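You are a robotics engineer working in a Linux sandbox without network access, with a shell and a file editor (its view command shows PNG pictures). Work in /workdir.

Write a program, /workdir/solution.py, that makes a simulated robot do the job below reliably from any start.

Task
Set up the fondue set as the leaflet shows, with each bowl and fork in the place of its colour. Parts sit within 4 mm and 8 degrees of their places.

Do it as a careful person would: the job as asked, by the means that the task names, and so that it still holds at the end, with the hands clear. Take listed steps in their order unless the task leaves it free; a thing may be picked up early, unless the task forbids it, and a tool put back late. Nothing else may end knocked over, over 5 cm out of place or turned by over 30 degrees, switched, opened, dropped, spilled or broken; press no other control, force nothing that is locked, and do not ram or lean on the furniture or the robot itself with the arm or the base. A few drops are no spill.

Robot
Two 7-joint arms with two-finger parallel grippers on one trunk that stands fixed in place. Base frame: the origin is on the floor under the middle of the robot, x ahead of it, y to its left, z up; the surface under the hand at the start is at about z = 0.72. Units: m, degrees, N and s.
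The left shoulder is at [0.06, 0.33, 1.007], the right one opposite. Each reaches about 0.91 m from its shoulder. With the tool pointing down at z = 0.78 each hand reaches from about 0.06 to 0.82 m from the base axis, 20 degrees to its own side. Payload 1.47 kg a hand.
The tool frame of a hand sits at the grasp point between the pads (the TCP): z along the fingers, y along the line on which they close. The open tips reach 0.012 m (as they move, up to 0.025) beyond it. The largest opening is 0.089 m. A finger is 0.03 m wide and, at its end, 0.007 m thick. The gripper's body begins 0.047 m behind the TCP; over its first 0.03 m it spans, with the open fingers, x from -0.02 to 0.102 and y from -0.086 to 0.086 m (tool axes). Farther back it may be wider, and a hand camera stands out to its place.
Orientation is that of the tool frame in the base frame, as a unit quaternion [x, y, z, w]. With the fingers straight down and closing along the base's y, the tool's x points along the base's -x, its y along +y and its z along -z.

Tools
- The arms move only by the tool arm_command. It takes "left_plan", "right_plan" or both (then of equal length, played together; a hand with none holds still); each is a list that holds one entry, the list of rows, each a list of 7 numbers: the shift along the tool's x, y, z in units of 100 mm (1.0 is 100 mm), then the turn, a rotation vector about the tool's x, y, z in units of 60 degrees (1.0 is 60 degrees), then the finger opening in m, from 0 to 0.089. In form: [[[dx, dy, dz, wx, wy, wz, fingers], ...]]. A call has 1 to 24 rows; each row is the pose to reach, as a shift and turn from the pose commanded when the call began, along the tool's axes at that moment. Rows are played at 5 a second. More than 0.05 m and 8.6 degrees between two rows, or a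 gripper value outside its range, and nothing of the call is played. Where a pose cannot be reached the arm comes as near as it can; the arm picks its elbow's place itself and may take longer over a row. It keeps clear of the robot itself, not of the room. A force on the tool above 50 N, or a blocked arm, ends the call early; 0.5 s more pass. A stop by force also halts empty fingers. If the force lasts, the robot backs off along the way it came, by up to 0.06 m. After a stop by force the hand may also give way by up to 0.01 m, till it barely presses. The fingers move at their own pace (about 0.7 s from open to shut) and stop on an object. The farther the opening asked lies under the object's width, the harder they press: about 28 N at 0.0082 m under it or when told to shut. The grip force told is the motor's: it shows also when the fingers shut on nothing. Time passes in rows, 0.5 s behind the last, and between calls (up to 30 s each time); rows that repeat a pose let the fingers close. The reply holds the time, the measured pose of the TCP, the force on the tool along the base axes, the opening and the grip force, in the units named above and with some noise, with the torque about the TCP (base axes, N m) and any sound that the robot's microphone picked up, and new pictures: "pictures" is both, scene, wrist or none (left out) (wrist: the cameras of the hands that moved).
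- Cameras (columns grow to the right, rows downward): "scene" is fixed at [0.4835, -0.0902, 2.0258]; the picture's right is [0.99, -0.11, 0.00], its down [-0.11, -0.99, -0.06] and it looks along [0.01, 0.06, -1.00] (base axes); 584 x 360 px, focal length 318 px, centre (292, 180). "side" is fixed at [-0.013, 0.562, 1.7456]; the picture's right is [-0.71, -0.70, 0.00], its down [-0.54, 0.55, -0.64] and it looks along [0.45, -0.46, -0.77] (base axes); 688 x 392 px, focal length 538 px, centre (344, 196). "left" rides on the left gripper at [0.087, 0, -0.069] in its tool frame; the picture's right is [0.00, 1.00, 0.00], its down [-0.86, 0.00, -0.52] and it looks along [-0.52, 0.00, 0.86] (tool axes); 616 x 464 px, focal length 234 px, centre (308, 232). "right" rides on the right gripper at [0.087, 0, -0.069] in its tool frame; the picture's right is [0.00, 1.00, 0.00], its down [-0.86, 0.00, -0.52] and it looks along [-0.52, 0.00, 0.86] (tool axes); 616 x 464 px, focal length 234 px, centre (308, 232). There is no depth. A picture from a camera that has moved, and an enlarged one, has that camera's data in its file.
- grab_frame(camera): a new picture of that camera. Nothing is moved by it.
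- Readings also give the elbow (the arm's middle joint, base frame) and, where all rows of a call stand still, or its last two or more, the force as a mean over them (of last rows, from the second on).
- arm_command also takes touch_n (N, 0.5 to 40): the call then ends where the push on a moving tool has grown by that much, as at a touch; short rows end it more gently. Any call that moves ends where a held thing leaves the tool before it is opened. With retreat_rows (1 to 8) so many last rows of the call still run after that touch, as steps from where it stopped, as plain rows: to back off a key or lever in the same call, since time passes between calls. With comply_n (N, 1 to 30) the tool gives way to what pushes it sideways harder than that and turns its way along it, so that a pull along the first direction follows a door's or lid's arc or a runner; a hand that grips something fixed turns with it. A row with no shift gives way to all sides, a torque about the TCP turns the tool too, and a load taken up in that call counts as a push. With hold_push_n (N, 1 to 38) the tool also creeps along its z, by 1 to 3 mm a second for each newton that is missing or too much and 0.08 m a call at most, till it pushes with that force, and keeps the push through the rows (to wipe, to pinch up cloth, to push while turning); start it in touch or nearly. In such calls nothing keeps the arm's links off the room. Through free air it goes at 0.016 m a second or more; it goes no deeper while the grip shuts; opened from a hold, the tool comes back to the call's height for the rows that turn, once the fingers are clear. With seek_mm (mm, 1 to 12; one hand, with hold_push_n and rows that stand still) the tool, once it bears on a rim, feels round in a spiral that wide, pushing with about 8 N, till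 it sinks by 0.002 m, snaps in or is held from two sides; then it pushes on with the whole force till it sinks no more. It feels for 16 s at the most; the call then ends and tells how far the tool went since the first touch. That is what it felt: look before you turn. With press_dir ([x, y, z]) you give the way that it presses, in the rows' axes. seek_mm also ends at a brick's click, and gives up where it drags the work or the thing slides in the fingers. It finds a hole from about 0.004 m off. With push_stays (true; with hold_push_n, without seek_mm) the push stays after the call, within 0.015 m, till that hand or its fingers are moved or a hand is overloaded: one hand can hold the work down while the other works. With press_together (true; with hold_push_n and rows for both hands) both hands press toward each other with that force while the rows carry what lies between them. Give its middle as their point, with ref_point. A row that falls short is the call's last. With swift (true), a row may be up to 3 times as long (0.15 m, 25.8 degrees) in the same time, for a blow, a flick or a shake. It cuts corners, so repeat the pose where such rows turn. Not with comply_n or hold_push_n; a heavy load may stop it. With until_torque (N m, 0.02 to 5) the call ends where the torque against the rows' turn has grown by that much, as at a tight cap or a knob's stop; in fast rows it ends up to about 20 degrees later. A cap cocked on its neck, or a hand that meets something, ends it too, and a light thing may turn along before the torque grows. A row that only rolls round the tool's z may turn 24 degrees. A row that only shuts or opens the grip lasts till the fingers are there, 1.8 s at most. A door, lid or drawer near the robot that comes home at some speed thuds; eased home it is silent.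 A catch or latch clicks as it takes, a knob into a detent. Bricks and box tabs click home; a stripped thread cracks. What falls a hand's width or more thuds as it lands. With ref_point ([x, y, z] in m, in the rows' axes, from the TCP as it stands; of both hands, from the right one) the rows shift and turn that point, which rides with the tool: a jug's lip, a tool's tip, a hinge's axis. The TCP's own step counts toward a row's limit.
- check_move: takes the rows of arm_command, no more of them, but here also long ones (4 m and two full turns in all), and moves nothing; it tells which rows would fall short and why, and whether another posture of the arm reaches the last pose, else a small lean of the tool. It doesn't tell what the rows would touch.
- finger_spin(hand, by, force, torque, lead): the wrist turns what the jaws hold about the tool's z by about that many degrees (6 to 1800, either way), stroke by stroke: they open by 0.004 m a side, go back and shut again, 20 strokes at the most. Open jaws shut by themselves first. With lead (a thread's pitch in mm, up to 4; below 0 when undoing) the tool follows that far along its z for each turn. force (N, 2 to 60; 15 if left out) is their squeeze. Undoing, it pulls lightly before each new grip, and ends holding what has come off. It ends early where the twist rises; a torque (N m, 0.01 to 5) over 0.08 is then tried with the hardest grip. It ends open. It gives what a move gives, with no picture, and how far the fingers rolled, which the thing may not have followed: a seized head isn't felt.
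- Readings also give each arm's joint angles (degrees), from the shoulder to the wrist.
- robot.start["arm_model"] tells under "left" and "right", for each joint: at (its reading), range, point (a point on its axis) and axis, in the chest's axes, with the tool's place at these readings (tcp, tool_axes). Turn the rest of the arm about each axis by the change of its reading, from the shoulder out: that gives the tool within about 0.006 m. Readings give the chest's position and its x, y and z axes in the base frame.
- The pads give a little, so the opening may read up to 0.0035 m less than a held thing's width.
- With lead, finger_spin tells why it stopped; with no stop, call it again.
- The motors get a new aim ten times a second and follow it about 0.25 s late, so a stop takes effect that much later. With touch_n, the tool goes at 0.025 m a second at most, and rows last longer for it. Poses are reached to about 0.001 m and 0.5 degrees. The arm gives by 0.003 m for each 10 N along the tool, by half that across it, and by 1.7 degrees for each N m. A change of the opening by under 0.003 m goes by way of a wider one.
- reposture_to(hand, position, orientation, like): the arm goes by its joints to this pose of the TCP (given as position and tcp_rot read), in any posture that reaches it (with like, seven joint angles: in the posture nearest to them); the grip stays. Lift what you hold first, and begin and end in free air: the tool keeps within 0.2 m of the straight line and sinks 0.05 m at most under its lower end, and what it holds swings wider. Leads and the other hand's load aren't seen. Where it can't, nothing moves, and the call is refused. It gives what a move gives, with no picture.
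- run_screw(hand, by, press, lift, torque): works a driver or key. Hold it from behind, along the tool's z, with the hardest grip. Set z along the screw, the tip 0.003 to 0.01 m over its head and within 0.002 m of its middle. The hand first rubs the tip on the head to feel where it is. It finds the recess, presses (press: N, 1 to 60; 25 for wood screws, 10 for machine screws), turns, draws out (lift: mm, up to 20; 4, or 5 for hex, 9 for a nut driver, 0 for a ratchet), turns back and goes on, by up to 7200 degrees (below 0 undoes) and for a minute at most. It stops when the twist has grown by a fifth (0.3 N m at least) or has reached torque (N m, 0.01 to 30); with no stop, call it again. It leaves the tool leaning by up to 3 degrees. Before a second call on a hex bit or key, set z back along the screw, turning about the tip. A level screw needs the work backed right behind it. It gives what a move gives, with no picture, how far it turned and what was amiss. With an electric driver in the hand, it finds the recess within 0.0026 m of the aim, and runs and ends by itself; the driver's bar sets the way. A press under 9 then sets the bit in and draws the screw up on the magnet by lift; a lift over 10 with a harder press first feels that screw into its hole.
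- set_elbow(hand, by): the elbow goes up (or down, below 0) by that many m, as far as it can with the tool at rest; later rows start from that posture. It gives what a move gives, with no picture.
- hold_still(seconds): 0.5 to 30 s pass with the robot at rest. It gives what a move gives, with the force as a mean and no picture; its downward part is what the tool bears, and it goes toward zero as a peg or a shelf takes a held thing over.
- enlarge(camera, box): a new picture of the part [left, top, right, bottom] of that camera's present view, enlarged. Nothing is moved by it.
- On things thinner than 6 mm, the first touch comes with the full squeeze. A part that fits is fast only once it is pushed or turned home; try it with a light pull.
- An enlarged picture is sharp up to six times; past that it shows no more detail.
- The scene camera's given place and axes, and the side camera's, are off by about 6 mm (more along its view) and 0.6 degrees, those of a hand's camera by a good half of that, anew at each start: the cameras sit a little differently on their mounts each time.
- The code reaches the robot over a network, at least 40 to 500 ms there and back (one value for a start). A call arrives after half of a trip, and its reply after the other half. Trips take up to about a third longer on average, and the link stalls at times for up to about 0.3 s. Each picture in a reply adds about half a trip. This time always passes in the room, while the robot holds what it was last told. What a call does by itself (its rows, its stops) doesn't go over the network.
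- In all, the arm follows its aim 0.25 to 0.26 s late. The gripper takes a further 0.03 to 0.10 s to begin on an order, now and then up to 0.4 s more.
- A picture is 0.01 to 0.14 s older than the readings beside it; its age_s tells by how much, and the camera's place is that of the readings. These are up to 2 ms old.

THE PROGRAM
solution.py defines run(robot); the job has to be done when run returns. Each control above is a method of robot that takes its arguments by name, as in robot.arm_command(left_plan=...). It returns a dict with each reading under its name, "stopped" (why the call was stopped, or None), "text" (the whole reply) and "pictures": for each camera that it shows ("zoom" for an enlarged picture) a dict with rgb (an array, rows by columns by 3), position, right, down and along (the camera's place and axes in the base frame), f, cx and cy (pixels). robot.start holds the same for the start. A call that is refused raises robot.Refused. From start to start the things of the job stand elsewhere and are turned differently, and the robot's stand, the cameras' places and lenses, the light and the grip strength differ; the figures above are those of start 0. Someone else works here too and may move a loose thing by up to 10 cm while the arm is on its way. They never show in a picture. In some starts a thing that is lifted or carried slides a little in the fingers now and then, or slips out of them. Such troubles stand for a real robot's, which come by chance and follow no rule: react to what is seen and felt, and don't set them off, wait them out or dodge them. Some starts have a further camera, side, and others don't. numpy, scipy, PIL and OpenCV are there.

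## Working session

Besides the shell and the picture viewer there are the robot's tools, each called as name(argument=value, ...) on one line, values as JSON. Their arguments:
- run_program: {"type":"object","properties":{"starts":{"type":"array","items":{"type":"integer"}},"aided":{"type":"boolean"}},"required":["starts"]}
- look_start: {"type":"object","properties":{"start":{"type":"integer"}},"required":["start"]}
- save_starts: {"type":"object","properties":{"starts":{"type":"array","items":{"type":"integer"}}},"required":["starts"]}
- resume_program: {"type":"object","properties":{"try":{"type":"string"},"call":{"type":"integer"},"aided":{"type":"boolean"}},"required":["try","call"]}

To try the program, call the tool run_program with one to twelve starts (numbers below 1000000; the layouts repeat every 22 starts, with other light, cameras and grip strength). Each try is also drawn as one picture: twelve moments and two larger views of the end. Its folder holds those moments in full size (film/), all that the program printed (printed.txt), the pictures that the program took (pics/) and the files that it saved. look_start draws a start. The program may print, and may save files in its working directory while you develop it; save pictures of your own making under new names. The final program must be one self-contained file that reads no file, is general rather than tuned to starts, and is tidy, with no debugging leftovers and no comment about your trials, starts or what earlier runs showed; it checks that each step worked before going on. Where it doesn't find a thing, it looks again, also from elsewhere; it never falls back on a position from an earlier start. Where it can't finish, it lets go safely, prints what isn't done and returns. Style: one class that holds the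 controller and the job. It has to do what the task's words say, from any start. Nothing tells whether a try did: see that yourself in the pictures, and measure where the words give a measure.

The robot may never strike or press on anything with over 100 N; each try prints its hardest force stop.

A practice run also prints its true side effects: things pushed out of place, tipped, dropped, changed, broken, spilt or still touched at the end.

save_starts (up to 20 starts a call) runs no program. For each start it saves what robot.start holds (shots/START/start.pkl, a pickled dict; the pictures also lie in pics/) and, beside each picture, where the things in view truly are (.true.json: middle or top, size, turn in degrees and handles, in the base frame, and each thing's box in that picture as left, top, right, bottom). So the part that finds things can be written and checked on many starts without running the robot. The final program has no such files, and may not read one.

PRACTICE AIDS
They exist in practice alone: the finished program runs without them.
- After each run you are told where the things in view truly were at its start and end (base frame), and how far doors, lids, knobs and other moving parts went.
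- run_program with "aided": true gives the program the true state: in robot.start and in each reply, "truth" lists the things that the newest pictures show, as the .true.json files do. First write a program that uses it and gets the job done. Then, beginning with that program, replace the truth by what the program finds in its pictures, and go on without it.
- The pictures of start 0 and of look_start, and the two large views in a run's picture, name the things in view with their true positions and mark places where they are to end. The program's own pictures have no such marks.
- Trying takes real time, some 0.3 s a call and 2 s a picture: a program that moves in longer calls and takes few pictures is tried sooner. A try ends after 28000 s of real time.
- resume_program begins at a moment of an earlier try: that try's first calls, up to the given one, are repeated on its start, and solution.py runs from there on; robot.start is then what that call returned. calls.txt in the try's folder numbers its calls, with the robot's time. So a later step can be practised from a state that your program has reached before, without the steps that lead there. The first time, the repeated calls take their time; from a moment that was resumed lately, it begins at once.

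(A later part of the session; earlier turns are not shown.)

```bash
cd /workdir; cat src/f_job.py
```

```text
# ---------------------------------------------------------------- the job

SURE = 0.42     # how sure a fit must be for a thing that is where it was expected
PLAIN = 0.55    # and for one that was searched for
# The spots that each hand looks at first, and the areas (middle, radius) in which things are sought first.
SURVEY = {'right': [(0.43, -0.45, TABLE), (0.72, -0.45, TABLE), (0.86, -0.10, 0.82), (0.52, -0.06, TABLE)],
          'left': [(0.44, 0.24, TABLE), (0.73, 0.27, TABLE), (0.86, 0.02, 0.82)]}
AREAS = {'board': ((0.57, -0.05, TABLE), 0.3), 'leaflet': ((0.88, -0.03, TABLE), 0.25)}
WHOLE_TABLE = ((0.6, -0.1, TABLE), 0.65)
PARKING = {'right': tool_pose([0.33, -0.55, 1.12, -30, 0, 0]), 'left': tool_pose([0.33, 0.55, 1.12, 30, 0, 0])}
LINE_OF_SIGHT = np.array([-np.sin(np.radians(15)), 0, np.cos(np.radians(15))])


class FondueSetter:
    """Drives the arms and sets up the fondue set. A step that goes wrong raises RuntimeError."""

    def __init__(self, robot):
        self.robot = robot
        self.reading = robot.start
        self.shoulders = {hand: np.add(robot.start['arm_model'][hand]['point'][0], robot.start['chest position'])
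                          for hand in HANDS}
        self.lenses = {hand: robot.start['pictures'][hand] for hand in HANDS}
        self.cameras = {hand: between(self.tool(hand), camera_pose(self.lenses[hand])) for hand in HANDS}
        self.mounts = {hand: np.eye(4) for hand in HANDS}
        self.openings = dict.fromkeys(HANDS, WIDEST)
        self.active = None
        self.load = None
        self.bumped = False
        self.spoilt = []
        self.vacated = []
        self.parts = [self.new_thing(*step) for step in STEPS]
        self.things = [self.new_thing(name) for name in ('board', 'rack', 'leaflet', 'tray')] + self.parts
        self.board = self.thing('board')

    @staticmethod
    def new_thing(name, colour=None, carrier=None, seat=None):
        return Record(kind=name, shape=SHAPES[name], colour=colour, carrier=carrier, seat=seat, pose=None, base=None,
                      name=f'{colour} {name}' if name in ('bowl', 'fork') else name, last_seen=None,
                      done=False, given_up=0)

    def thing(self, name):
        return next(thing for thing in self.things if thing.name == name)

    def known(self, but=None):
        return [thing for thing in self.things if thing.pose is not None and thing is not but]

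    # ------------------------------------------------------------ moving

    def tool(self, hand):
        result = shifted(np.eye(4), self.reading[f'{hand}_position'])
        result[:3, :3] = Rotation.from_quat(self.reading[f'{hand}_tcp_rot']).as_matrix()
        return result

    def call(self, control, **arguments):
        try:
            self.reading = {**self.reading, **getattr(self.robot, control)(**arguments)}
        except self.robot.Refused as refusal:
            raise RuntimeError(f'{control} was refused: {refusal}') from refusal

    def play(self, hand, poses, **options):
        """Takes the tool through the poses as far as it gets and lets it settle. Tells what stopped it, if anything."""
        poses = [*poses, poses[-1]]
        for first in range(0, len(poses), 24):
            steps = [between(self.tool(hand), place) for place in poses[first:first + 24]]
            rows = [np.r_[step[:3, 3] / 0.1, turn_of(step) / 60, self.openings[hand]].tolist() for step in steps]
            self.call('arm_command', **{f'{hand}_plan': [rows]}, pictures='none', **options)
            if self.load:
                self.check_load()
            if self.reading['stopped'] or not self.has_reached(hand, poses[first + len(rows) - 1]):
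                break
        return self.reading['stopped']

    def slide(self, hand, target, step=0.02, **options):
        return self.play(hand, glide(self.tool(hand), target, step), **options)

    def set_fingers(self, hand, opening):
        self.openings[hand] = float(opening)
        self.play(hand, [self.tool(hand)] * 2)

    def has_reached(self, hand, target, distance=0.008):
        error = between(self.tool(hand), target)
        return length(error[:3, 3]) < distance and length(turn_of(error)) < 3

    def span(self, hand):
        """The widest that the fingers stand on their next move."""
        return max(self.openings[hand], self.reading[f'{hand}_width'])

    def carried(self):
        """Points on what the hand holds, in the tool's axes."""
        return apply(np.linalg.inv(self.load.grasp.place), self.load.part.shape.skin) if self.load else np.zeros((0, 3))

    def obstacles(self):
        return self.known(self.load and self.load.part)

    def has_room(self, hand, tool, room):
        """Whether the arm, open or with its load, can be at a pose with this much room around it."""
        skin = arm_skin(self.shoulders[hand], tool[None], self.span(hand), self.carried())
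        return (np.isfinite(strain(arm_posture(self.shoulders[hand], tool[None]))[0])
                and free_room(skin, self.obstacles(), room) >= room)

    def travel(self, hand, target):
        """Takes the tool to a pose with the other arm out of the way, if need be by way of its own parking place."""
        if self.active not in (hand, None):
            self.park(self.active)
        self.active = hand
        if not self.head_for(hand, target):
            self.park(hand)
            if not self.head_for(hand, target):
                self.spoilt.append(target)
                raise RuntimeError(f'the {hand} hand found no way')

    def head_for(self, hand, target):
        """Takes the tool toward a pose on a way that is clear. Tells whether it got there."""
        for _ in range(2):
            self.raise_elbow(hand)
            start = self.tool(hand)
            path = clear_path(self.shoulders[hand], start, target, self.span(hand), self.carried(), self.obstacles(),
                              0.025 if self.load else 0.038)
            if path is None:
                if self.has_room(hand, start, 0.01):
                    break
                self.slide(hand, shifted(start, 0.04 * UP), 0.01, touch_n=8)
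            elif self.play(hand, [*path, path[-1]]):
                self.spoilt.append(target)
                self.back_off(hand, [start, *path])
                raise RuntimeError(f'the {hand} hand met something')
            elif self.has_reached(hand, target):
                return True
        return False

    def park(self, hand):
        """Takes an arm out of the way, and there back into its usual posture."""
        if not self.head_for(hand, PARKING[hand]) and not self.has_room(hand, self.tool(hand), 0.12):
            raise RuntimeError(f'the {hand} hand cannot get clear')
        if self.is_wound_up(hand) or not self.has_reached(hand, PARKING[hand]):
            self.reposture(hand, PARKING[hand])

    def is_wound_up(self, hand):
        """Whether the arm has wandered into a posture in which its rolling joints are near their ends."""
        return np.abs(self.reading[f'{hand}_joint angles'][:5:2]).max() > 125

    def back_off(self, hand, path):
        """Goes a few steps back along a path on which the arm met something."""
        self.bumped = True
        errors = [between(self.tool(hand), place) for place in path]
        nearest = np.argmin([length(error[:3, 3]) + length(turn_of(error)) / 300 for error in errors])
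        for place in path[nearest::-1][1:4]:
            self.slide(hand, place, 0.01, touch_n=15)

    def raise_elbow(self, hand):
        """Brings an elbow that has swung aside back on top, where the planning expects it."""
        offset = arm_posture(self.shoulders[hand], self.tool(hand)[None]).elbow[0] - self.reading[f'{hand}_elbow']
        if length(offset) > 0.12 and offset[2] > 0.01:
            with contextlib.suppress(RuntimeError):
                self.call('set_elbow', hand=hand, by=float(offset[2]))

    def reposture(self, hand, tool):
        """Takes the arm by its joints into its usual posture for a pose of the tool."""
        self.call('reposture_to', hand=hand, position=tool[:3, 3].tolist(),
                  orientation=Rotation.from_matrix(tool[:3, :3]).as_quat().tolist(),
                  like=arm_posture(self.shoulders[hand], tool[None]).joints[0].tolist())

    # ------------------------------------------------------------ looking

    def view(self, hand, *points):
        """A picture of the hand's camera, enlarged to the points."""
        lens = self.lenses[hand]
        local = unapply(self.tool(hand) @ self.cameras[hand] @ self.mounts[hand], np.vstack(points))
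        pixels = local[:, :2] / np.maximum(local[:, 2:], 0.02) * lens['f'] + [lens['cx'], lens['cy']]
        size = np.array(lens['rgb'].shape[1::-1])
        box = np.r_[np.clip(pixels.min(axis=0) - 10, 0, size - 100), np.clip(pixels.max(axis=0) + 10, 100, size)]
        self.call('enlarge', camera=hand, box=box.astype(int).tolist())
        picture = self.reading['pictures']['zoom']
        body = Record(pose=camera_pose(picture) @ np.linalg.inv(self.cameras[hand]),
                      shape=Record(solids=fingers(round(self.reading[f'{hand}_width'] / MM))[0]))
        view = make_view(picture, hand, body)
        view.camera = view.given @ self.mounts[hand]
        return view

    def close_views(self, hand, part, tools):
        """Views of a part from each of the tool's poses."""
        views = []
        for tool in tools:
            if not self.has_reached(hand, tool, 0.003):
                self.travel(hand, tool)
            around = circle(part.shape.radius + 0.02, apply(part.pose, part.shape.middle * UP), 0.01)[0]
            views.append(self.view(hand, skin_at(part), around))
        return views

    def beside(self, hand, tool):
        """A free pose near the tool's that gives a second view of what is under it."""
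        sides = sorted((-1, 1), key=lambda side: side * tool[:3, 1] @ (tool[:3, 3] - self.tool(hand)[:3, 3]))
        choices = [shifted(tool, rise * UP + side * 0.05 * tool[:3, 1]) for rise in (0.02, 0.05, 0.09) for side in sides]
        return next((choice for choice in choices if self.has_room(hand, choice, 0.02)), shifted(tool, 0.05 * UP))

    def look_at(self, spot, radius, hand=None, swing=0, lean=15, suits=lambda eye: True):
        """A view of the surroundings of a spot from an eye that suits, as near to the swing and lean as the arm allows."""
        spot, distance = np.array(spot), max(0.24, 1.85 * radius)
        hand = self.load.hand if self.load else hand or min(
            HANDS, key=lambda name: length(spot - self.shoulders[name]) - 0.15 * (name == self.active))
        shoulder = self.shoulders[hand]
        choices = np.array(list(itertools.product(range(-90, 91, 15), range(0, 61, 10), (1, 1.25, 1.5))), float)
        tools = tool_pose(np.c_[np.zeros((len(choices), 3)), choices[:, 0] + heading(spot - shoulder), choices[:, 1],
                                np.zeros(len(choices))])
        tools[:, :3, 3] = spot - np.einsum('nij,nj->ni', tools[:, :3, :3],
                                           LINE_OF_SIGHT * distance * choices[:, 2:] + self.cameras[hand][:3, 3])
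        costs = (strain(arm_posture(shoulder, tools)) + np.abs(choices[:, 0] - swing) / 40
                 + np.abs(choices[:, 1] - lean) / 20 + 3 * choices[:, 2])
        self.openings[hand] = 0.0 if self.load else WIDEST
        for index in np.argsort(costs)[:np.isfinite(costs).sum()]:
            if suits(apply(tools[index], self.cameras[hand][:3, 3])) and self.has_room(hand, tools[index], 0.03):
                self.travel(hand, tools[index])
                return self.view(hand, *(circle(radius, spot + UP * height, 0.02)[0] for height in (0, 0.03)))
        raise RuntimeError(f'the {hand} hand cannot look there')

    def move_to(self, thing, place):
        """Notes a thing's new pose, and that of what sits in it."""
        before, thing.pose = thing.pose, place
        for part in self.known():
            if part.base is thing:
                self.move_to(part, place @ between(before, part.pose))

    def accept(self, thing, found, least=SURE):
        """Takes over the pose at which a thing was found, if that is sure enough. Tells whether it is."""
        if found.sure >= least:
            self.move_to(thing, found.pose)
        return found.sure >= least

    def lose(self, part):
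        part.last_seen, part.pose, part.base, part.done = part.pose, None, None, False

    def measure(self, part, views):
        """Corrects the pose of a part at rest by the views, and notes in which seat it is."""
        if not self.accept(part, settle(part, views, self.known(part))):
            self.lose(part)
            raise RuntimeError(f'the {part.name} is not where it was')
        self.note_seat(part)

    def measure_spin(self, fork):
        """Corrects the spin of a hanging fork by two slanting views of its tines."""
        tines, spins = apply(fork.pose, TINES), np.arange(-90, 90, 2)

        def in_sight(eye):
            return unhidden(tines + 0.01 * unit(eye - tines), eye, fork, self.known()).mean() > 0.75

        square = wrapped(heading(fork.pose[:3, 0]) - heading(tines[0] - self.shoulders[self.active]), 90)
        views = [self.look_at(fork.pose[:3, 3], 0.012, self.active, square + side, 45, in_sight) for side in (-45, 45)]
        scores = np.mean([tines_scores(fork, view, spins) for view in views], axis=0)
        if scores.max() > 0.4:
            fork.pose = fork.pose @ pose(angles=spins[np.argmax(scores)])
            self.note_seat(fork)

    def note_seat(self, part):
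        """Notes whether a part sits in a seat, and whether that is its place."""
        part.base, part.done = None, False
        for base, seat in self.seats_for(part):
            place = self.seat_pose(base, seat)
            distance, tilt, spin = misplacement(part, place)
            if distance < 0.0035 and tilt < 4:
                part.base, part.done = base, (base.name, seat) == (part.carrier, part.seat) and spin < 5
                self.move_to(part, pose(np.r_[middle_of(part)[:2] if part.shape.slender else part.pose[:2, 3], place[2, 3]],
                                        'z', heading(part.pose[:3, 0])))

    def seats_for(self, part):
        """The free seats that a part of this kind fits, as the carrier and the place in it."""
        seats = [(self.thing(other.carrier), other.seat) for other in self.parts if other.kind == part.kind]
        seats += [(self.thing('rack'), seat) for seat in RACK_SEATS.get(part.kind, ())]
        return [(base, seat) for base, seat in seats if base.pose is not None and (base.done or base.kind not in KINDS)
                and not any(length(other.pose[:3, 3] - self.seat_pose(base, seat)[:3, 3]) < 0.008
                            for other in self.known(part) if other.kind == part.kind)]

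    def seat_pose(self, base, seat, spin=0):
        along = heading(base.pose[:3, 1]) if base.kind == 'rack' else heading(self.board.pose[:3, 0])
< truncated lines 276-379 >
... 'lid')):
            if part.pose is not None and self.spot_standing(self.thing('tray'), views, middle_of(part) * (1 - UP) + TABLE * UP, 0.2):
                break

    # ------------------------------------------------------------ choosing moves

    def goals_in(self, part, base, seat, spins):
        return [Record(base=base, seat=seat, spin=spin, depth=KINDS[part.kind].depth,
                       pose=self.seat_pose(base, seat, spin)) for spin in spins]

    def stops_for(self, part, seats):
        """Seats and flat spots where a part can wait to be gripped anew, in groups that serve the next move alike."""
        period, others = KINDS[part.kind].period, self.known(part)
        for base, seat in seats:
            for spin in range(0, period or 1, 30):
                yield self.goals_in(part, base, seat, range(spin, spin + 360, period or 10))
        spots = self.vacated + [apply(thing.pose, np.array(spot) * MM) for thing in others
                                for spot in FLAT_SPOTS.get(thing.kind, ())]
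        spots.sort(key=lambda spot: length(spot - (0.5, 0, TABLE)))
        stances = [(0, turn) for turn in range(0, period or 1, 30) if not part.shape.slender]
        stances += [(90, turn) for turn in range(0, 360, 30) if part.pose[2, 2] < 0.5]
        for tilt, turn in stances:
            places = [shifted(resting(part, tilt, turn, 0), spot) for spot in spots]
            free = [place for place in places
                    if free_room(apply(place, part.shape.skin) + 0.012 * UP, others, 0.011) >= 0.011]
            for place in free[:3]:
                yield [Record(base=None, depth=0.0, pose=place @ pose(angles=spin))
                       for spin in range(0, 360, 360 if period == 360 else 10)]

    def plan(self, part, straight=True):
        """The next move for a part: into its place, or to a stop on the way from which that is easier."""
        hands = [self.load.hand] if self.load else sorted(HANDS, key=lambda hand: hand != self.active)
        shoulders, others = {hand: self.shoulders[hand] for hand in hands}, self.known(part)
        held = self.load and self.load.grasp
        finals = self.goals_in(part, self.thing(part.carrier), part.seat, range(0, 360, KINDS[part.kind].period or 10))
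        move = best_move(part, finals, shoulders, others, self.spoilt, held=held) if straight else None
        limit, makeshifts = move.cost if move else np.inf, []
        seats = [(base, seat) for base, seat in self.seats_for(part) if straight or seat != part.seat]
        for stops in self.stops_for(part, seats):
            if limit < 4:
                break
            first = best_move(part, stops, shoulders, others, self.spoilt, limit - 2.5, held)
            if first:
                parked = Record(**{**vars(part), 'pose': first.goal.pose, 'base': first.goal.base})
                second = best_move(parked, finals, self.shoulders, others, self.spoilt, limit - 2 - first.cost)
                makeshifts.append(first)
                if second:
                    move, limit = first, 2 + first.cost + second.cost
        if not move and not makeshifts:
            if not self.load:
                self.lose(part)
            raise RuntimeError(f'no hand can bring the {part.name} to its place')
        return move or min(makeshifts, key=lambda first: first.cost - 10 * first.goal.pose[2, 2])

    # ------------------------------------------------------------ handling

    def above(self, part, grasp):
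        """The tool's pose on its way to a grasp, with the fingertips well over the part."""
        tool = part.pose @ grasp.place
        tips = apply(tool, fingers(round(grasp.width / MM))[1])[:, 2].min()
        return shifted(tool, (skin_at(part)[:, 2].max() - tips + 0.03) * way_in(tool))

    def approach(self, part):
        """Brings an open hand over a part and measures it from there, till the chosen grasp holds good."""
        for _ in range(4):
            move, base, expected = self.plan(part), part.base, skin_at(part)
            self.openings[move.hand] = move.grasp.opening
            above = self.above(part, move.grasp)
            views = self.close_views(move.hand, part, [self.beside(move.hand, above), above])
            try:
                self.measure(part, views)
            except RuntimeError:
                if base and base.kind not in KINDS:
                    self.check_furniture(base)
                raise
            if length(skin_at(part) - expected).max() < 0.012 and np.isfinite(crowding(
                    self.shoulders[move.hand], part.pose @ move.grasp.place, move.grasp.opening, self.known())):
                return move
        raise RuntimeError(f'the {part.name} cannot be measured')

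    def pick(self, part, hand, grasp):
        """Grips a part from above it and lifts it."""
        target = part.pose @ grasp.place
        self.slide(hand, shifted(self.above(part, grasp), -0.02 * way_in(target)), 0.01, touch_n=4)
        self.slide(hand, target, 0.01, touch_n=4)
        if self.has_reached(hand, target, 0.0035):
            self.set_fingers(hand, 0)
        if abs(self.reading[f'{hand}_width'] - grasp.width) > min(0.0045, 0.6 * grasp.width):
            self.spoilt.append(target)
            self.set_fingers(hand, grasp.opening)
            self.slide(hand, self.above(part, grasp), 0.01, touch_n=15)
            raise RuntimeError(f'the grip on the {part.name} missed')
        grasp.place = grasp.place @ pose(between(target, self.tool(hand))[:3, 3] * [1, 0, 1])
        if not part.base and not part.shape.slender and skin_at(part)[:, 2].min() < TABLE + 0.002 and part.pose[2, 2] > 0.999:
            self.vacated.append(np.r_[part.pose[:2, 3], TABLE])
        rise = HOVER + (KINDS[part.kind].depth if part.base else 0.02)
        self.load = Record(part=part, hand=hand, grasp=grasp, width=self.reading[f'{hand}_width'], rechecked=0)
        part.base, part.done = None, False
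        if self.slide(hand, shifted(self.tool(hand), rise * UP), 0.01, touch_n=20):
            self.spoilt.append(target)
            self.slide(hand, target, 0.005, touch_n=4)
            self.let_go()
            raise RuntimeError(f'the {part.name} does not come free')

    def check_load(self):
        """Follows the held part with the tool, and notices when the fingers have lost it."""
        load = self.load
        load.part.pose = self.tool(load.hand) @ np.linalg.inv(load.grasp.place)
        if self.reading[f'{load.hand}_width'] < 0.4 * load.width:
            self.load = None
            self.lose(load.part)
            raise RuntimeError(f'the {load.part.name} slipped out of the fingers')

    def sight_in(self, goal, doubtful):
        """Measures the seat and the held part in one picture. Unless it is doubtful, the part is likely to have stayed fast."""
        part, hand, grasp = self.load.part, self.load.hand, self.load.grasp
        view = self.view(hand, skin_at(part), circle(0.07, goal.pose[:3, 3] + goal.depth * UP, 0.01)[0])
        tool, others = view.body.pose, self.known(part)
        part.pose = tool @ np.linalg.inv(grasp.place)
        pads = pose(apply(tool, grasp.contact), 'z', heading(tool[:3, 1]) - 90)
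        findings = [refine(part, [view], others, play, starts, reach, pads) for play, starts, reach in SLIPS]
        self.accept(part, fittest(findings) if doubtful else plainest(*findings), 0.3)
        grasp.place = between(part.pose, tool)
        if goal.base:
            furniture = self.board if goal.base.kind in KINDS else goal.base
            found = refine(furniture, [view], self.known(furniture), SHIFTED, reach=0.004)
            if not self.accept(furniture, found, 0.35) and not self.load.rechecked:
                raise RuntimeError(f'the {furniture.name} is not where it was')
            goal.pose = self.seat_pose(goal.base, goal.seat, goal.spin)

    def hover(self, goal, doubtful):
        """Brings the held part over its goal and corrects its place there. Tells whether it can go down from there."""
        hand, grasp, height = self.load.hand, self.load.grasp, (goal.depth + HOVER) * UP
        for _ in range(3):
            if not self.has_reached(hand, shifted(goal.pose @ grasp.place, height), 0.005):
                self.travel(hand, shifted(goal.pose @ grasp.place, height))
            self.sight_in(goal, doubtful)
            seated, doubtful = goal.pose @ grasp.place, False
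            if np.isinf(crowding(self.shoulders[hand], seated, grasp.width + ROOM / 2, self.obstacles())):
                break
            if self.has_reached(hand, shifted(seated, height), 0.006):
                return True
        return False

    def set_in(self, seated, depth):
        """Lowers the held part till it bears, and feels around if that is on the rim. Tells whether it went in."""
        hand = self.load.hand
        line_down = shifted(seated, (depth + 0.006) * UP)
        self.slide(hand, line_down, 0.01, touch_n=4)
        slack = np.clip(depth - 0.005, 0.003, 0.02) if depth else 0.01
        for spiral in (3, 5, None):
            line_down[2, 3] = seated[2, 3] - (0.007 if depth else 0.02)
            self.slide(hand, line_down, max(0.002, depth / 18), touch_n=4)
            line_down = self.tool(hand)
            if not (spiral and depth and 0.003 < line_down[2, 3] - seated[2, 3] < 0.02):
                break
            if self.play(hand, [line_down] * 6, hold_push_n=4, seek_mm=spiral, press_dir=(-line_down[2, :3]).tolist()):
                slack = min(depth - 0.002, 0.02)
            line_down = self.tool(hand)
        short = line_down[2, 3] - seated[2, 3]
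        if (short > -0.005 or not depth) and short < slack and angle(line_down[:3, 2], seated[:3, 2]) < 3:
            return True
        self.slide(hand, shifted(line_down, (depth + HOVER - short) * UP), 0.01, touch_n=20)
        return False

    def put(self, goal):
        """Sets the held part down at its goal, lets go and looks how it rests.

        The camera hardly sees a slender part turn between the pads, so after a miss such turns are tried."""
        part, hand, grasp = self.load.part, self.load.hand, self.load.grasp
        turn = np.degrees(0.006 / length(apply(grasp.place, grasp.contact)))
        for misses, turns in enumerate((0, 0, 1, -1, 2, -2, 3, -3) if part.shape.slender and goal.base else (0, 0)):
            if not self.hover(goal, doubtful=misses == 1):
                break
            place = twisted(grasp, turns * turn)
            if self.set_in(goal.pose @ place, goal.depth):
                grasp.place, part.pose = place, self.tool(hand) @ np.linalg.inv(place)
                self.let_go()
                part.pose, part.base = goal.pose, goal.base
                self.measure(part, self.close_views(hand, part, [self.tool(hand), self.beside(hand, self.tool(hand))]))
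                return
        self.spoilt.append(goal.pose @ grasp.place)
        raise RuntimeError(f'the {part.name} does not go where it should')

    def let_go(self):
        load, self.load = self.load, None
        self.set_fingers(load.hand, load.grasp.opening)
        self.slide(load.hand, self.above(load.part, load.grasp), 0.01, touch_n=15)

    # ------------------------------------------------------------ the whole job

    def set_up(self, part):
        """Tries to bring a part to its place, starting over after each setback. Gives the setbacks."""
        self.spoilt, setbacks = [], []
        for _ in range(20):
            try:
                if self.is_wound_up(self.active):
                    self.park(self.active)
                if self.bumped:
                    self.review()
                if self.load:
                    self.load.rechecked += 1
                    self.check_furniture(self.board)
                    self.put(self.plan(part, straight=self.load.rechecked % 2).goal)
                elif part.pose is None and not self.find(part):
                    return [*setbacks, f'the {part.name} is not to be seen']
                else:
                    move = self.approach(part)
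                    if not part.done:
                        self.pick(part, move.hand, move.grasp)
                        self.put(move.goal)
                if part.done and part.kind == 'fork':
                    self.measure_spin(part)
            except RuntimeError as setback:
                print(f'Setback: {setback}.')
                setbacks.append(str(setback))
            if part.done or len(setbacks) >= 4 and len(set(setbacks[-4:])) == 1:
                break
        return setbacks

    def review(self):
        """Looks at the board from two sides and measures again the parts that should sit on it uncovered."""
        views, self.bumped = self.check_furniture(self.board), False
        for part in self.parts:
            cover = KINDS[part.kind].cover
            if part.done and not (cover and self.thing(cover).done):
                try:
                    self.measure(part, views)
                except RuntimeError as setback:
                    print(f'Setback: {setback}.')

    def stand_back(self):
        """Sets down what is still held and takes the hands clear."""
        try:
            if self.load:
                self.put(self.plan(self.load.part, straight=False).goal)
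        except RuntimeError:
            if self.load:
                self.slide(self.load.hand, shifted(self.tool(self.load.hand), -0.3 * UP), 0.01, touch_n=4)
                self.let_go()
        if self.active:
            self.park(self.active)

    def next_part(self):
        """Of the parts in the leaflet's first open step, the one that has been given up least often."""
        to_do = [part for part in self.parts if not part.done]
        return min((part for part in to_do if part.kind == to_do[0].kind), key=lambda part: part.given_up, default=None)

    def assemble(self):
        """Sets up part after part, and looks the board over after each setback and at the end."""
        for _ in range(3 * len(self.parts)):
            part = self.next_part()
            if not part or part.given_up == 2:
                break
            setbacks = self.set_up(part)
            if not part.done:
                part.given_up += 1
                self.stand_back()
            if setbacks or not self.next_part():
                self.review()

    def work(self):
        try:
            for hand in HANDS[::-1]:
                self.reposture(hand, PARKING[hand])
            self.survey()
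            self.assemble()
        except RuntimeError as trouble:
            print(f'Stopped: {trouble}.')
        try:
            self.stand_back()
        except RuntimeError as trouble:
            print(f'The hands may not be clear: {trouble}.')
        left_over = [part.name for part in self.parts if not part.done]
        print(f'Not done: {", ".join(left_over)}.' if left_over else 'The fondue set is set up.')


def run(robot):
    FondueSetter(robot).work()
```

```bash
cd /workdir; sed -n 274,381p src/f_job.py
```

```text
    def seat_pose(self, base, seat, spin=0):
        along = heading(base.pose[:3, 1]) if base.kind == 'rack' else heading(self.board.pose[:3, 0])
        return pose(apply(base.pose, np.array(seat) * MM), 'z', along + spin)

    def in_seats(self, part, views, seats):
        """Copies of a part fitted to the views in each of the seats."""
        trials = [placed(part, self.seat_pose(base, seat)) for base, seat in seats]
        return [refine(trial, showing(trial, views), self.known(part), SEATED, reach=0.004) for trial in trials]

    def spot_standing(self, thing, views, centre, radius):
        """Searches the views for a thing as it stands when it is laid out. Tells whether they plainly show it."""
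        others = self.known(thing)
        if thing.kind in RACK_SEATS:
            findings = self.in_seats(thing, views, [seat for seat in self.seats_for(thing) if seat[0].kind == 'rack'])
        else:
            findings = locate(thing, views, others, stances_of(thing), np.array(centre), radius)
        if not findings:
            return False
        if thing.kind not in KINDS:
            return self.accept(thing, fittest(findings), PLAIN - 0.05)
        found = surest(findings)
        thing.last_seen = found.pose
        found = best_spun(found, showing(found, views), others)
        if self.accept(thing, found, SURE if thing.shape.slender else PLAIN):
            self.note_seat(thing)
        return thing.pose is not None

    def spot_anyhow(self, part, view, centre, radius):
        """Searches a view for a part in any pose, and makes sure of it from two sides. Tells whether it is found."""
        others = self.known(part)
        findings = (self.in_seats(part, [view], self.seats_for(part))
                    + locate(part, [unexplained(view, others)], others, falls_of(part), np.array(centre), radius))
        doubted = []
        for found in sorted(findings, key=lambda found: -found.sure):
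            middle = middle_of(found)
            if found.sure < 0.2 or len(doubted) == 3:
                break
            if any(length(middle - earlier) < 0.02 for earlier in doubted):
                continue
            views = [self.look_at(middle, part.shape.reach + 0.04, swing=swing, lean=35) for swing in (-55, 55)]
            ray = (view.camera[:3, 3] - middle) / (view.camera[2, 3] - middle[2])
            trials = [placed(part, shifted(found.pose, rise * ray)) for rise in (0, -0.02, 0.02, 0.045, 0.08)]
            found = fittest(refine(trial, views + [view], others, FALLEN, reach=0.012) for trial in trials)
            found = refine(found, views + [view], others, FALLEN, changes(about_x=(0, -20, 20), about_y=(-20, 20)))
            found = best_spun(best_flipped(found, views, others), views, others)
            if not crowded(found, others) and self.accept(part, found, SURE if part.shape.slender else PLAIN):
                self.note_seat(part)
                return True
            doubted.append(middle)
        return False

    def find(self, thing):
        """Looks for a thing around where it was last seen, then all over the table. Tells whether it is found."""
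        looks = [(spot, 0.25, swing, lean) for swing, lean in ((45, 15), (-45, 40)) for spot in sum(SURVEY.values(), [])]
        last = thing.last_seen if thing.pose is None else thing.pose
        if last is not None:
            near = np.r_[apply(last, thing.shape.middle)[:2], TABLE + 0.02]
            looks.sort(key=lambda look: length(look[0] - near))
            looks[:0] = [(near, 0.13 + thing.shape.reach, *slant) for slant in ((0, 15), (70, 40), (-70, 40), (0, 55))]
        for spot, radius, swing, lean in looks:
            try:
                view = self.look_at(spot, radius, swing=swing, lean=lean)
                if (self.spot_anyhow(thing, view, spot, radius) if thing.kind in KINDS
                        else self.spot_standing(thing, [view], spot, radius)):
                    return True
            except RuntimeError as setback:
                print(f'Setback: {setback}.')
        return False

    def check_furniture(self, thing):
        """Measures the board or the rack anew from two sides, and searches for it if it is gone. Gives the views."""
        for _ in range(2):
            views = [self.look_at(middle_of(thing), 0.19, swing=swing, lean=35) for swing in (-40, 40)]
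            if self.accept(thing, refine(thing, views, self.known(thing), FLAT, reach=0.012), PLAIN):
                break
            if not self.find(thing):
                raise RuntimeError(f'the {thing.name} is not to be seen')
        return views

    def calibrate(self, views):
        """Corrects the mounts of the hand cameras, and so the views, by looking at the board from all sides."""
        close = [self.look_at(middle_of(self.board) - 0.03 * UP, 0.18, hand, swing, lean)
                 for hand in HANDS[::-1] for swing, lean in ((-75, 15), (0, 40), (75, 15))]
        for reach, used in ((0.015, close), (0.006, views + close), (0.003, views + close)):
            fit(self.board, used, [], FLAT, reach, mounts=self.mounts)
            for view in views + close:
                view.camera = view.given @ self.mounts[view.hand]
        if refine(self.board, close, [], FLAT, reach=0.003).sure < 0.6:
            raise RuntimeError('the cameras could not be calibrated on the board')

    def survey(self):
        """Looks the table over and finds all things."""
        views = [self.look_at(spot, 0.25, hand) for hand in HANDS for spot in SURVEY[hand]]
        for thing in map(self.thing, ('board', 'leaflet', 'rack')):
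            if not self.spot_standing(thing, views, *AREAS.get(thing.kind, WHOLE_TABLE)) and not self.find(thing):
                raise RuntimeError(f'the {thing.name} is not to be seen')
            if thing is self.board:
                self.calibrate(views)
        forks = apply(self.thing('rack').pose, np.array([0.05, 0, 0.06]))
        views += [self.look_at(forks, 0.19, swing=swing, lean=45) for swing in (-30, 30)]
        for part in sorted(self.parts, key=lambda part: (part.kind == 'cup', -part.shape.reach)):
            self.spot_standing(part, views, *WHOLE_TABLE)
        for part in self.parts:
            if part.pose is None:
                self.find(part)
        for part in map(self.thing, ('ring', 'pot', 'lid')):
            if part.pose is not None and self.spot_standing(self.thing('tray'), views, middle_of(part) * (1 - UP) + TABLE * UP, 0.2):
                break
```

```bash
cd /workdir; cat dev/lg.sh; wc -l runs/020_start111/log.txt; head -c 5000 runs/020_start111/log.txt; ls runs/020_start111
```

```text
#!/bin/bash
# usage: lg.sh run from to [m]  (m: with moves)
f=$(ls -d /workdir/runs/$1|head -1)/log.txt
awk -F'[[ ]' -v a=$2 -v b=$3 '$2>=a && $2<=b' $f | { if [ -z "$4" ]; then grep -v '\]    [lr] n'; else cat; fi; } | sed -E 's/np.float64\(([-0-9]*)[^)]*\)/\1/g; s/STOP stopped in row ([0-9]+) \([a-z]* hand\): the force on the tool ch.*/TOUCH r\1/; s/ +/ /g; s/\[ /[/g; s/ \]/]/g; s/^\[([0-9]+) [0-9]+s\]/\1/; s/ yaw [-0-9.]+//g; s/ cpu [0-9]+//; s/accept //; s/0\.([0-9]{3})[0-9]/.\1/g; s/ true tilt/ t/' | uniq | cut -c1-${W:-170}
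986 runs/020_start111/log.txt
[1 0s]    reposture_to None
[2 3s]    reposture_to None
[3 7s]    r n8  at [ 0.3984 -0.4396  1.096 ] [-17.8   9.9  -0.2] miss [-0.6  0.6 -0.6] 0.3 w 88.9 F [-0.3, 0.3, 0.4] el 34  
[5 9s]    r n10  at [ 0.6242 -0.433   1.089 ] [-10.7  20.1   0.3] miss [ 0.1 -0.2  3.7] 0.4 w 88.9 F [-0.1, 0.2, -0.6] el 5  
[7 12s]    r n12  at [ 0.7053 -0.1445  1.1596] [16.3 30.   0. ] miss [-1.6 -0.2 -3.2] 0.3 w 88.9 F [-0.2, 0.3, 0.0] el 33  
[9 16s]    r n11  at [ 0.4923 -0.0759  1.096 ] [30.5 10.  -0.2] miss [ 0.2  0.8 -0.6] 0.3 w 88.9 F [-0.2, 0.6, 0.5] el 8  
[11 19s]    r n18  at [ 0.329  -0.5521  1.1188] [-30.1  -0.2  -0.3] miss [-1.  -2.1 -1.2] 0.3 w 88.9 F [0.4, 0.6, -0.1] el 8  
[12 24s]    l n13  at [0.4077 0.2494 1.0981] [-13.3   9.6   0.1] miss [-0.2  2.   0.4] 0.4 w 88.6 F [0.0, 0.7, 0.6] el 76  
[14 27s]    l n10  at [0.6323 0.2779 1.0843] [-5.2 20.3  0.2] miss [-0.  -0.7 -1.9] 0.4 w 88.6 F [-0.1, 0.7, -0.4] el 3  
[16 30s]    l n10  at [0.7116 0.0782 1.1667] [-20.9  30.2  -0.3] miss [1.  0.5 3.1] 0.4 w 88.6 F [-0.6, 0.4, -0.7] el 39  
[17 33s] accept board OK 0.76 moved  [ 0.5773 -0.1199  0.779 ] tilt 0.0 yaw 178.3 | err [ 3.3 -0.9 -0. ] true tilt 0 yaw 178.0
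[18 33s]    l n16  at [ 0.5928 -0.034   0.9849] [-101.3   19.9   -0.2] miss [-0.9  0.7 -1.3] 0.4 w 88.6 F [0.4, -0.2, 0.0] el 91  
[20 61s]    l n24  at [0.4183 0.0411 0.9647] [-58.8  34.   -0.2] miss [-1.1 -2.1  0.5] 0.4 w 88.6 F [0.1, 0.8, -1.2] el 153  
[21 67s]    l n16  at [ 0.4561 -0.0136  0.9439] [-41.4  40.   -0. ] miss [ 1.7 -0.3  1.7] 0.4 w 88.6 F [0.3, 0.8, 0.5] el 172  
[23 71s]    set_elbow 0.051 None el 173 -> 69 tool moved 0.3
[24 73s]    l n24  at [ 0.4124 -0.035   0.9738] [ 0.  26.2  0.5] miss [-1.   0.4 -2.8] 0.5 w 88.6 F [0.1, 0.4, 0.6] el 257  
[25 79s]    l n15  at [ 0.4933 -0.147   0.9871] [19.  19.8 -0.3] miss [-2.   1.3  0.9] 0.3 w 88.6 F [0.1, 0.5, 0.4] el 168  
[27 83s]    set_elbow 0.085 None el 168 -> 49 tool moved 1.3
[28 85s]    l n24  at [0.3645 0.409  1.0924] [20.9  4.  -0.3] miss [ 1.6 -1.6 -1.2] 0.2 w 88.6 F [-0.1, 0.8, -0.3] el 227  
[29 90s]    l n8  at [0.3279 0.5511 1.1206] [30.  -0.2  0.3] miss [-2.1  1.1  0.6] 0.3 w 88.6 F [-0.2, -0.8, -0.6] el 249  
[30 93s]    reposture_to None
[31 97s]    r n24  at [ 0.4988 -0.1197  1.0081] [-45.3  16.9   0.1] miss [1.7 3.2 3.8] 0.3 w 88.9 F [0.4, -0.4, 0.2] el 22  
[32 102s]    r n6  at [ 0.5244 -0.0525  0.9854] [-52.8  20.2   0.2] miss [-0.7 -1.1  0.2] 0.3 w 88.9 F [-0.2, 0.6, 0.4] el 85  
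[34 104s]    r n24  at [ 0.4775 -0.2477  0.9401] [51.8 40.   0.2] miss [-0.6 -0.  -1.4] 0.2 w 88.9 F [0.2, -0.7, -0.5] el 348  
[35 110s]    r n3  at [ 0.4788 -0.2476  0.9422] [52.2 39.9  0.2] miss [0.7 0.1 0.7] 0.3 w 88.9 F [0.3, 0.3, 0.0] el 350  
[37 111s]    set_elbow 0.205 None el 350 -> 82 tool moved 0.4
[38 114s]    r n13  at [ 0.5823 -0.1613  0.9952] [97.2  9.8  0.1] miss [-0.7  2.  -1.4] 0.2 w 88.9 F [1.2, 0.1, 0.3] el 36  
[39 117s] accept leaflet OK 0.67 moved  [ 0.9005 -0.1342  0.8425] tilt 1.8 yaw 3.4
[39 117s] accept rack OK 0.68 moved  [0.6251 0.1702 0.776 ] tilt 0.0 yaw -0.1
[40 117s]    r n24  at [ 0.3283 -0.5511  1.1209] [-30.2  -0.    0. ] miss [-1.7 -1.1  0.9] 0.2 w 88.9 F [0.7, -0.7, -0.2] el 168  
[41 153s]    reposture_to None
[42 157s]    l n18  at [0.5498 0.2893 0.9931] [-45.   40.2   0.1] miss [ 1.  -0.6  3.1] 0.3 w 88.6 F [-0.4, -0.4, -0.5] el 9  
[44 161s]    l n20  at [0.5045 0.1259 0.9861] [15.4 39.8 -0.1] miss [-1.2  0.9 -3.9] 0.3 w 88.6 F [-0.1, 0.0, -0.2] el 131  
[45 166s] accept pot OK 0.77 moved  [ 0.5609 -0.4107  0.7577] tilt 0.5 yaw 2.8 | err [-0.1  0.3 -0.3] true tilt 0 yaw 3.0
[45 166s] accept blue fork OK 0.88 moved  [0.7399 0.1952 0.8241] tilt 0.1 yaw 89.9
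[45 166s] seat blue fork rack False
[45 166s] accept green fork OK 0.85 moved  [0.74   0.095  0.8242] tilt 0.1 yaw 89.9 | err [-0.  -0.   0.2] true tilt 0 yaw -90.0
[45 166s] seat green fork rack False
[45 166s] accept yellow fork OK 0.82 moved  [0.7402 0.2453 0.8241] tilt 0.0 yaw 89.9 | err [0.2 0.3 0.1] true tilt 0 yaw -90.0
[45 166s] seat yellow fork rack False
[45 166s] accept red fork OK 0.89 moved  [0.7399 0.1451 0.8242] tilt 0.0 yaw 89.9 | err [-0.1  0.1  0.2] true tilt 0 yaw -90.0
[45 166s] seat red fork rack False
[45 166s] accept ring OK 0.81 moved  [ 0.7017 -0.3711  0.7434] tilt 1.3 yaw 33.3 | err [ 0.7 -0.1 -0.6] true tilt 0 yaw -87.0
[45 166s] accept lid OK 0.71 moved  [ 0.7087 -0.4992  0.7568] tilt 1.5 yaw -0.0 | err [-0.3 -0.2 -0.2] true tilt 0 yaw -87.0
[45 166s] accept leg OK 0.81 moved  [0.6248 0.0952 0.7689] tilt 0.0 yaw 89.9 | err [-0.2  0.2  0.9] true tilt 0 yaw -90.0
[45 166s] seat leg rack False
[45 166s] accept leg OK 0.80 moved  [0.5698 0.0953 0.7689] tilt 0.0 yaw 89.9 | err [-0.2  0.3  0.9] true tilt 0 yaw -90.0
[45 166s] seat leg rack False
[45 166s] accept leg OK 0.76 moved  [0.5148 0.0953 0.769 ] tilt 0.0 yaw 89.9 | err [-0.2  0.3  1. ] true tilt 0 yaw -90.0
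[45 166s] seat leg rack False
[45 166s] accept blue bowl OK 0.76 moved  [0.4233 0.1315 0.7403] tilt 0.4 yaw -0.0calls.txt
film
film.png
log.txt
pics
printed.txt
solution.py
trace.pkl
```

```bash
cd /workdir; W=150 dev/lg.sh 020_start111 45 200 | tail -n +18 | head -70; echo ...; grep -v '\]    [lr] n' runs/020_start111/log.txt | tail -20 | cut -c1-170; cat runs/020_start111/printed.txt | tail
```

```text
45 blue bowl OK 0.76 moved [.423 .131 .740] tilt 0.4 | err [0.3 -0.5 -0.7] t 0
45 green bowl OK 0.77 moved [.677 .264 .748] tilt 0.5 | err [-0.1 0.2 -0.7] t 0
45 yellow bowl OK 0.72 moved [.839 .190 .740] tilt 0.6 | err [0.2 -0.3 -0.5] t 0
45 red bowl OK 0.80 moved [.429 .225 .740] tilt 0.5 | err [-0.4 -0.2 -0.9] t 0
45 tea light OK 0.74 moved [.431 -.425 .730] tilt 5.5 | err [-144.2 156.9 -2.7] t 17
45 cup FAILED 0.37 moved [0.578 -.583 .724] tilt 17.1 | err [145. -157.3 -7.8] t 0
45 spot_standing cup False
46 set_elbow 0.03 None el 131 -> 49 tool moved 0.5
54 cup FAILED 0.36 moved [.579 -.584 .725] tilt 19.5 | err [146.3 -158.9 -6.9] t 0
54 spot_anyhow cup False
62 cup FAILED 0.28 moved [.631 -.715 .722] tilt 85.2 | err [198.6 -289.3 -9.7] t 0
68 cup FAILED 0.34 moved [.580 -.583 .724] tilt 19.0 | err [147.2 -157.6 -7.5] t 0
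74 cup FAILED 0.32 moved [.577 -.580 0.723] tilt 115.5 | err [144.3 -154.7 -9.] t 0
74 spot_anyhow cup False
82 cup FAILED 0.26 moved [.622 -.695 .726] tilt 88.1 | err [189.2 -269.4 -5.5] t 0
88 cup FAILED 0.19 moved [.651 -.570 .920] tilt 113.2 | err [218.1 -144.5 188.7] t 0
94 cup FAILED 0.36 moved [.578 -.584 .724] tilt 14.7 | err [145.3 -158.2 -7.4] t 0
94 spot_anyhow cup False
100 set_elbow 0.118 None el 248 -> 46 tool moved 0.5
103 cup FAILED 0.34 moved [.580 -.583 .725] tilt 19.9 | err [147.5 -157.4 -6.9] t 0
107 set_elbow 0.195 None el 296 -> 53 tool moved 0.8
110 cup FAILED 0.12 moved [0.619 -.697 .816] tilt 127.7 | err [186. -271.9 84.2] t 0
111 set_elbow 0.1 None el 200 -> 202 tool moved 0.6
115 set_elbow 0.192 None el 269 -> 57 tool moved 1.1
117 set_elbow 0.112 None el 206 -> 205 tool moved 1.0
118 SHORT time_s: 462.8 left_position: [.330, .546, 1.1211] left_tcp_rot: [0.965, 0.26, 0.001, 0.001] left_ft_force: [0.3, -0.1, 0.0] left_moment: [0.
119 set_elbow 0.109 None el 208 -> 208 tool moved 0.1
121 reposture_to None
123 cup FAILED 0.11 moved [.548 -.634 .904] tilt 138.6 | err [115.6 -208.4 172.5] t 0
123 spot_anyhow cup False
130 cup FAILED 0.36 moved [.578 -.584 .724] tilt 14.2 | err [145.1 -158.3 -7.6] t 0
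136 cup FAILED 0.32 moved [.739 -.707 .814] tilt 78.5 | err [306.5 -281.8 82.7] t 0
136 spot_anyhow cup False
144 cup FAILED 0.28 moved [.683 -.351 0.803] tilt 138.2 | err [250.4 74.6 71.] t 0
145 set_elbow 0.066 None el 176 -> 57 tool moved 0.9
149 set_elbow 0.161 None el 312 -> 54 tool moved 1.0
152 cup FAILED 0.45 moved [0.505 -.358 .884] tilt 155.4 | err [72. 67.5 152.1] t 0
153 set_elbow 0.101 None el 246 -> 58 tool moved 0.7
159 cup FAILED 0.31 moved [.673 -.549 .907] tilt 67.7 | err [240.2 -123.6 175.6] t 0
159 spot_anyhow cup False
160 set_elbow 0.042 None el 123 -> 50 tool moved 0.7
166 set_elbow 0.3 None el 427 -> 52 tool moved 0.4
170 set_elbow 0.112 None el 261 -> 63 tool moved 0.5
174 set_elbow 0.156 None el 313 -> 52 tool moved 0.5
177 cup FAILED 0.08 moved [.184 -.436 .751] tilt 122.7 | err [-248.6 -10.3 19.9] t 0
177 spot_anyhow cup False
178 set_elbow 0.265 None el 413 -> 49 tool moved 0.3
182 set_elbow 0.176 None el 358 -> 61 tool moved 0.3
188 set_elbow 0.141 None el 292 -> 76 tool moved 0.9
192 set_elbow 0.056 None el 175 -> 54 tool moved 1.0
195 spot_anyhow cup False
...
[1066 4330s]    set_elbow 0.278 None el 448 -> 55 tool moved 0.7
[1071 4373s] accept cup FAILED 0.14 moved  [0.6547 0.3674 0.7039] tilt 97.3 yaw 178.1 | err [221.7 793.4 -28.1] true tilt 0 yaw 109.0
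[1077 4389s] accept cup FAILED 0.09 moved  [0.6873 0.3671 0.7038] tilt 98.0 yaw 177.6 | err [254.3 793.1 -28.2] true tilt 0 yaw 109.0
[1083 4405s] accept cup FAILED 0.04 moved  [0.5049 0.3664 0.7051] tilt 99.0 yaw 179.9 | err [ 71.9 792.4 -26.9] true tilt 0 yaw 109.0
[1083 4405s] spot_anyhow cup False cpu 2660
[1088 4445s]    set_elbow 0.091 None el 147 -> 41 tool moved 1.2
[1090 4451s] accept cup FAILED 0.23 moved  [0.9303 0.3662 0.7013] tilt 101.1 yaw 179.9 | err [497.3 792.2 -30.7] true tilt 0 yaw 109.0
[1094 4460s] accept cup FAILED 0.26 moved  [0.9407 0.3671 0.7009] tilt 76.9 yaw -2.5 | err [507.7 793.1 -31.1] true tilt 0 yaw 109.0
[1098 4470s] accept cup FAILED 0.12 moved  [0.8889 0.3648 0.7026] tilt 98.6 yaw -0.3 | err [455.9 790.8 -29.4] true tilt 0 yaw 109.0
[1098 4470s] spot_anyhow cup False cpu 2695
[1105 4515s] accept cup FAILED 0.10 moved  [0.8716 0.368  0.7012] tilt 96.6 yaw 180.0 | err [438.6 794.  -30.8] true tilt 0 yaw 109.0
[1106 4515s]    set_elbow 0.054 None el 129 -> 53 tool moved 1.5
[1110 4527s] accept cup FAILED 0.20 moved  [0.8576 0.3642 0.6859] tilt 78.3 yaw -0.1 | err [424.6 790.2 -46.1] true tilt 0 yaw 109.0
[1114 4540s] accept cup FAILED 0.18 moved  [0.8113 0.364  0.743 ] tilt 96.0 yaw -178.6 | err [378.3 790.   11. ] true tilt 0 yaw 109.0
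[1114 4540s] spot_anyhow cup False cpu 2732
[1114 4540s] DONE cup
[1121 4560s] accept board OK 0.86 moved [-0.1 -0.2  0. ] [ 0.5734 -0.1194  0.779 ] tilt 0.0 yaw 178.3 | err [-0.6 -0.4 -0. ] true tilt 0 yaw 178.0
[1123 4568s] PRINT Not done: cup, tea light, leg, leg, leg, ring, blue bowl, green bowl, yellow bowl, red bowl, blue fork, green fork, yellow fork, red fork, pot, lid.
[1124 4568s] TRUTH [{'name': 'fondue board', 'centre': [0.574, -0.119, 0.779], 'size': [0.3, 0.21, 0.118], 'yaw': 178.0, 'tilt': 0, 'foot_top_z': [0.72, 0.838]}, {'name':
[1124 4568s] real 5370s cpu 2732s
Setback: reposture_to was refused: it found no way there; nothing moved.
Not done: cup, tea light, leg, leg, leg, ring, blue bowl, green bowl, yellow bowl, red bowl, blue fork, green fork, yellow fork, red fork, pot, lid.
```

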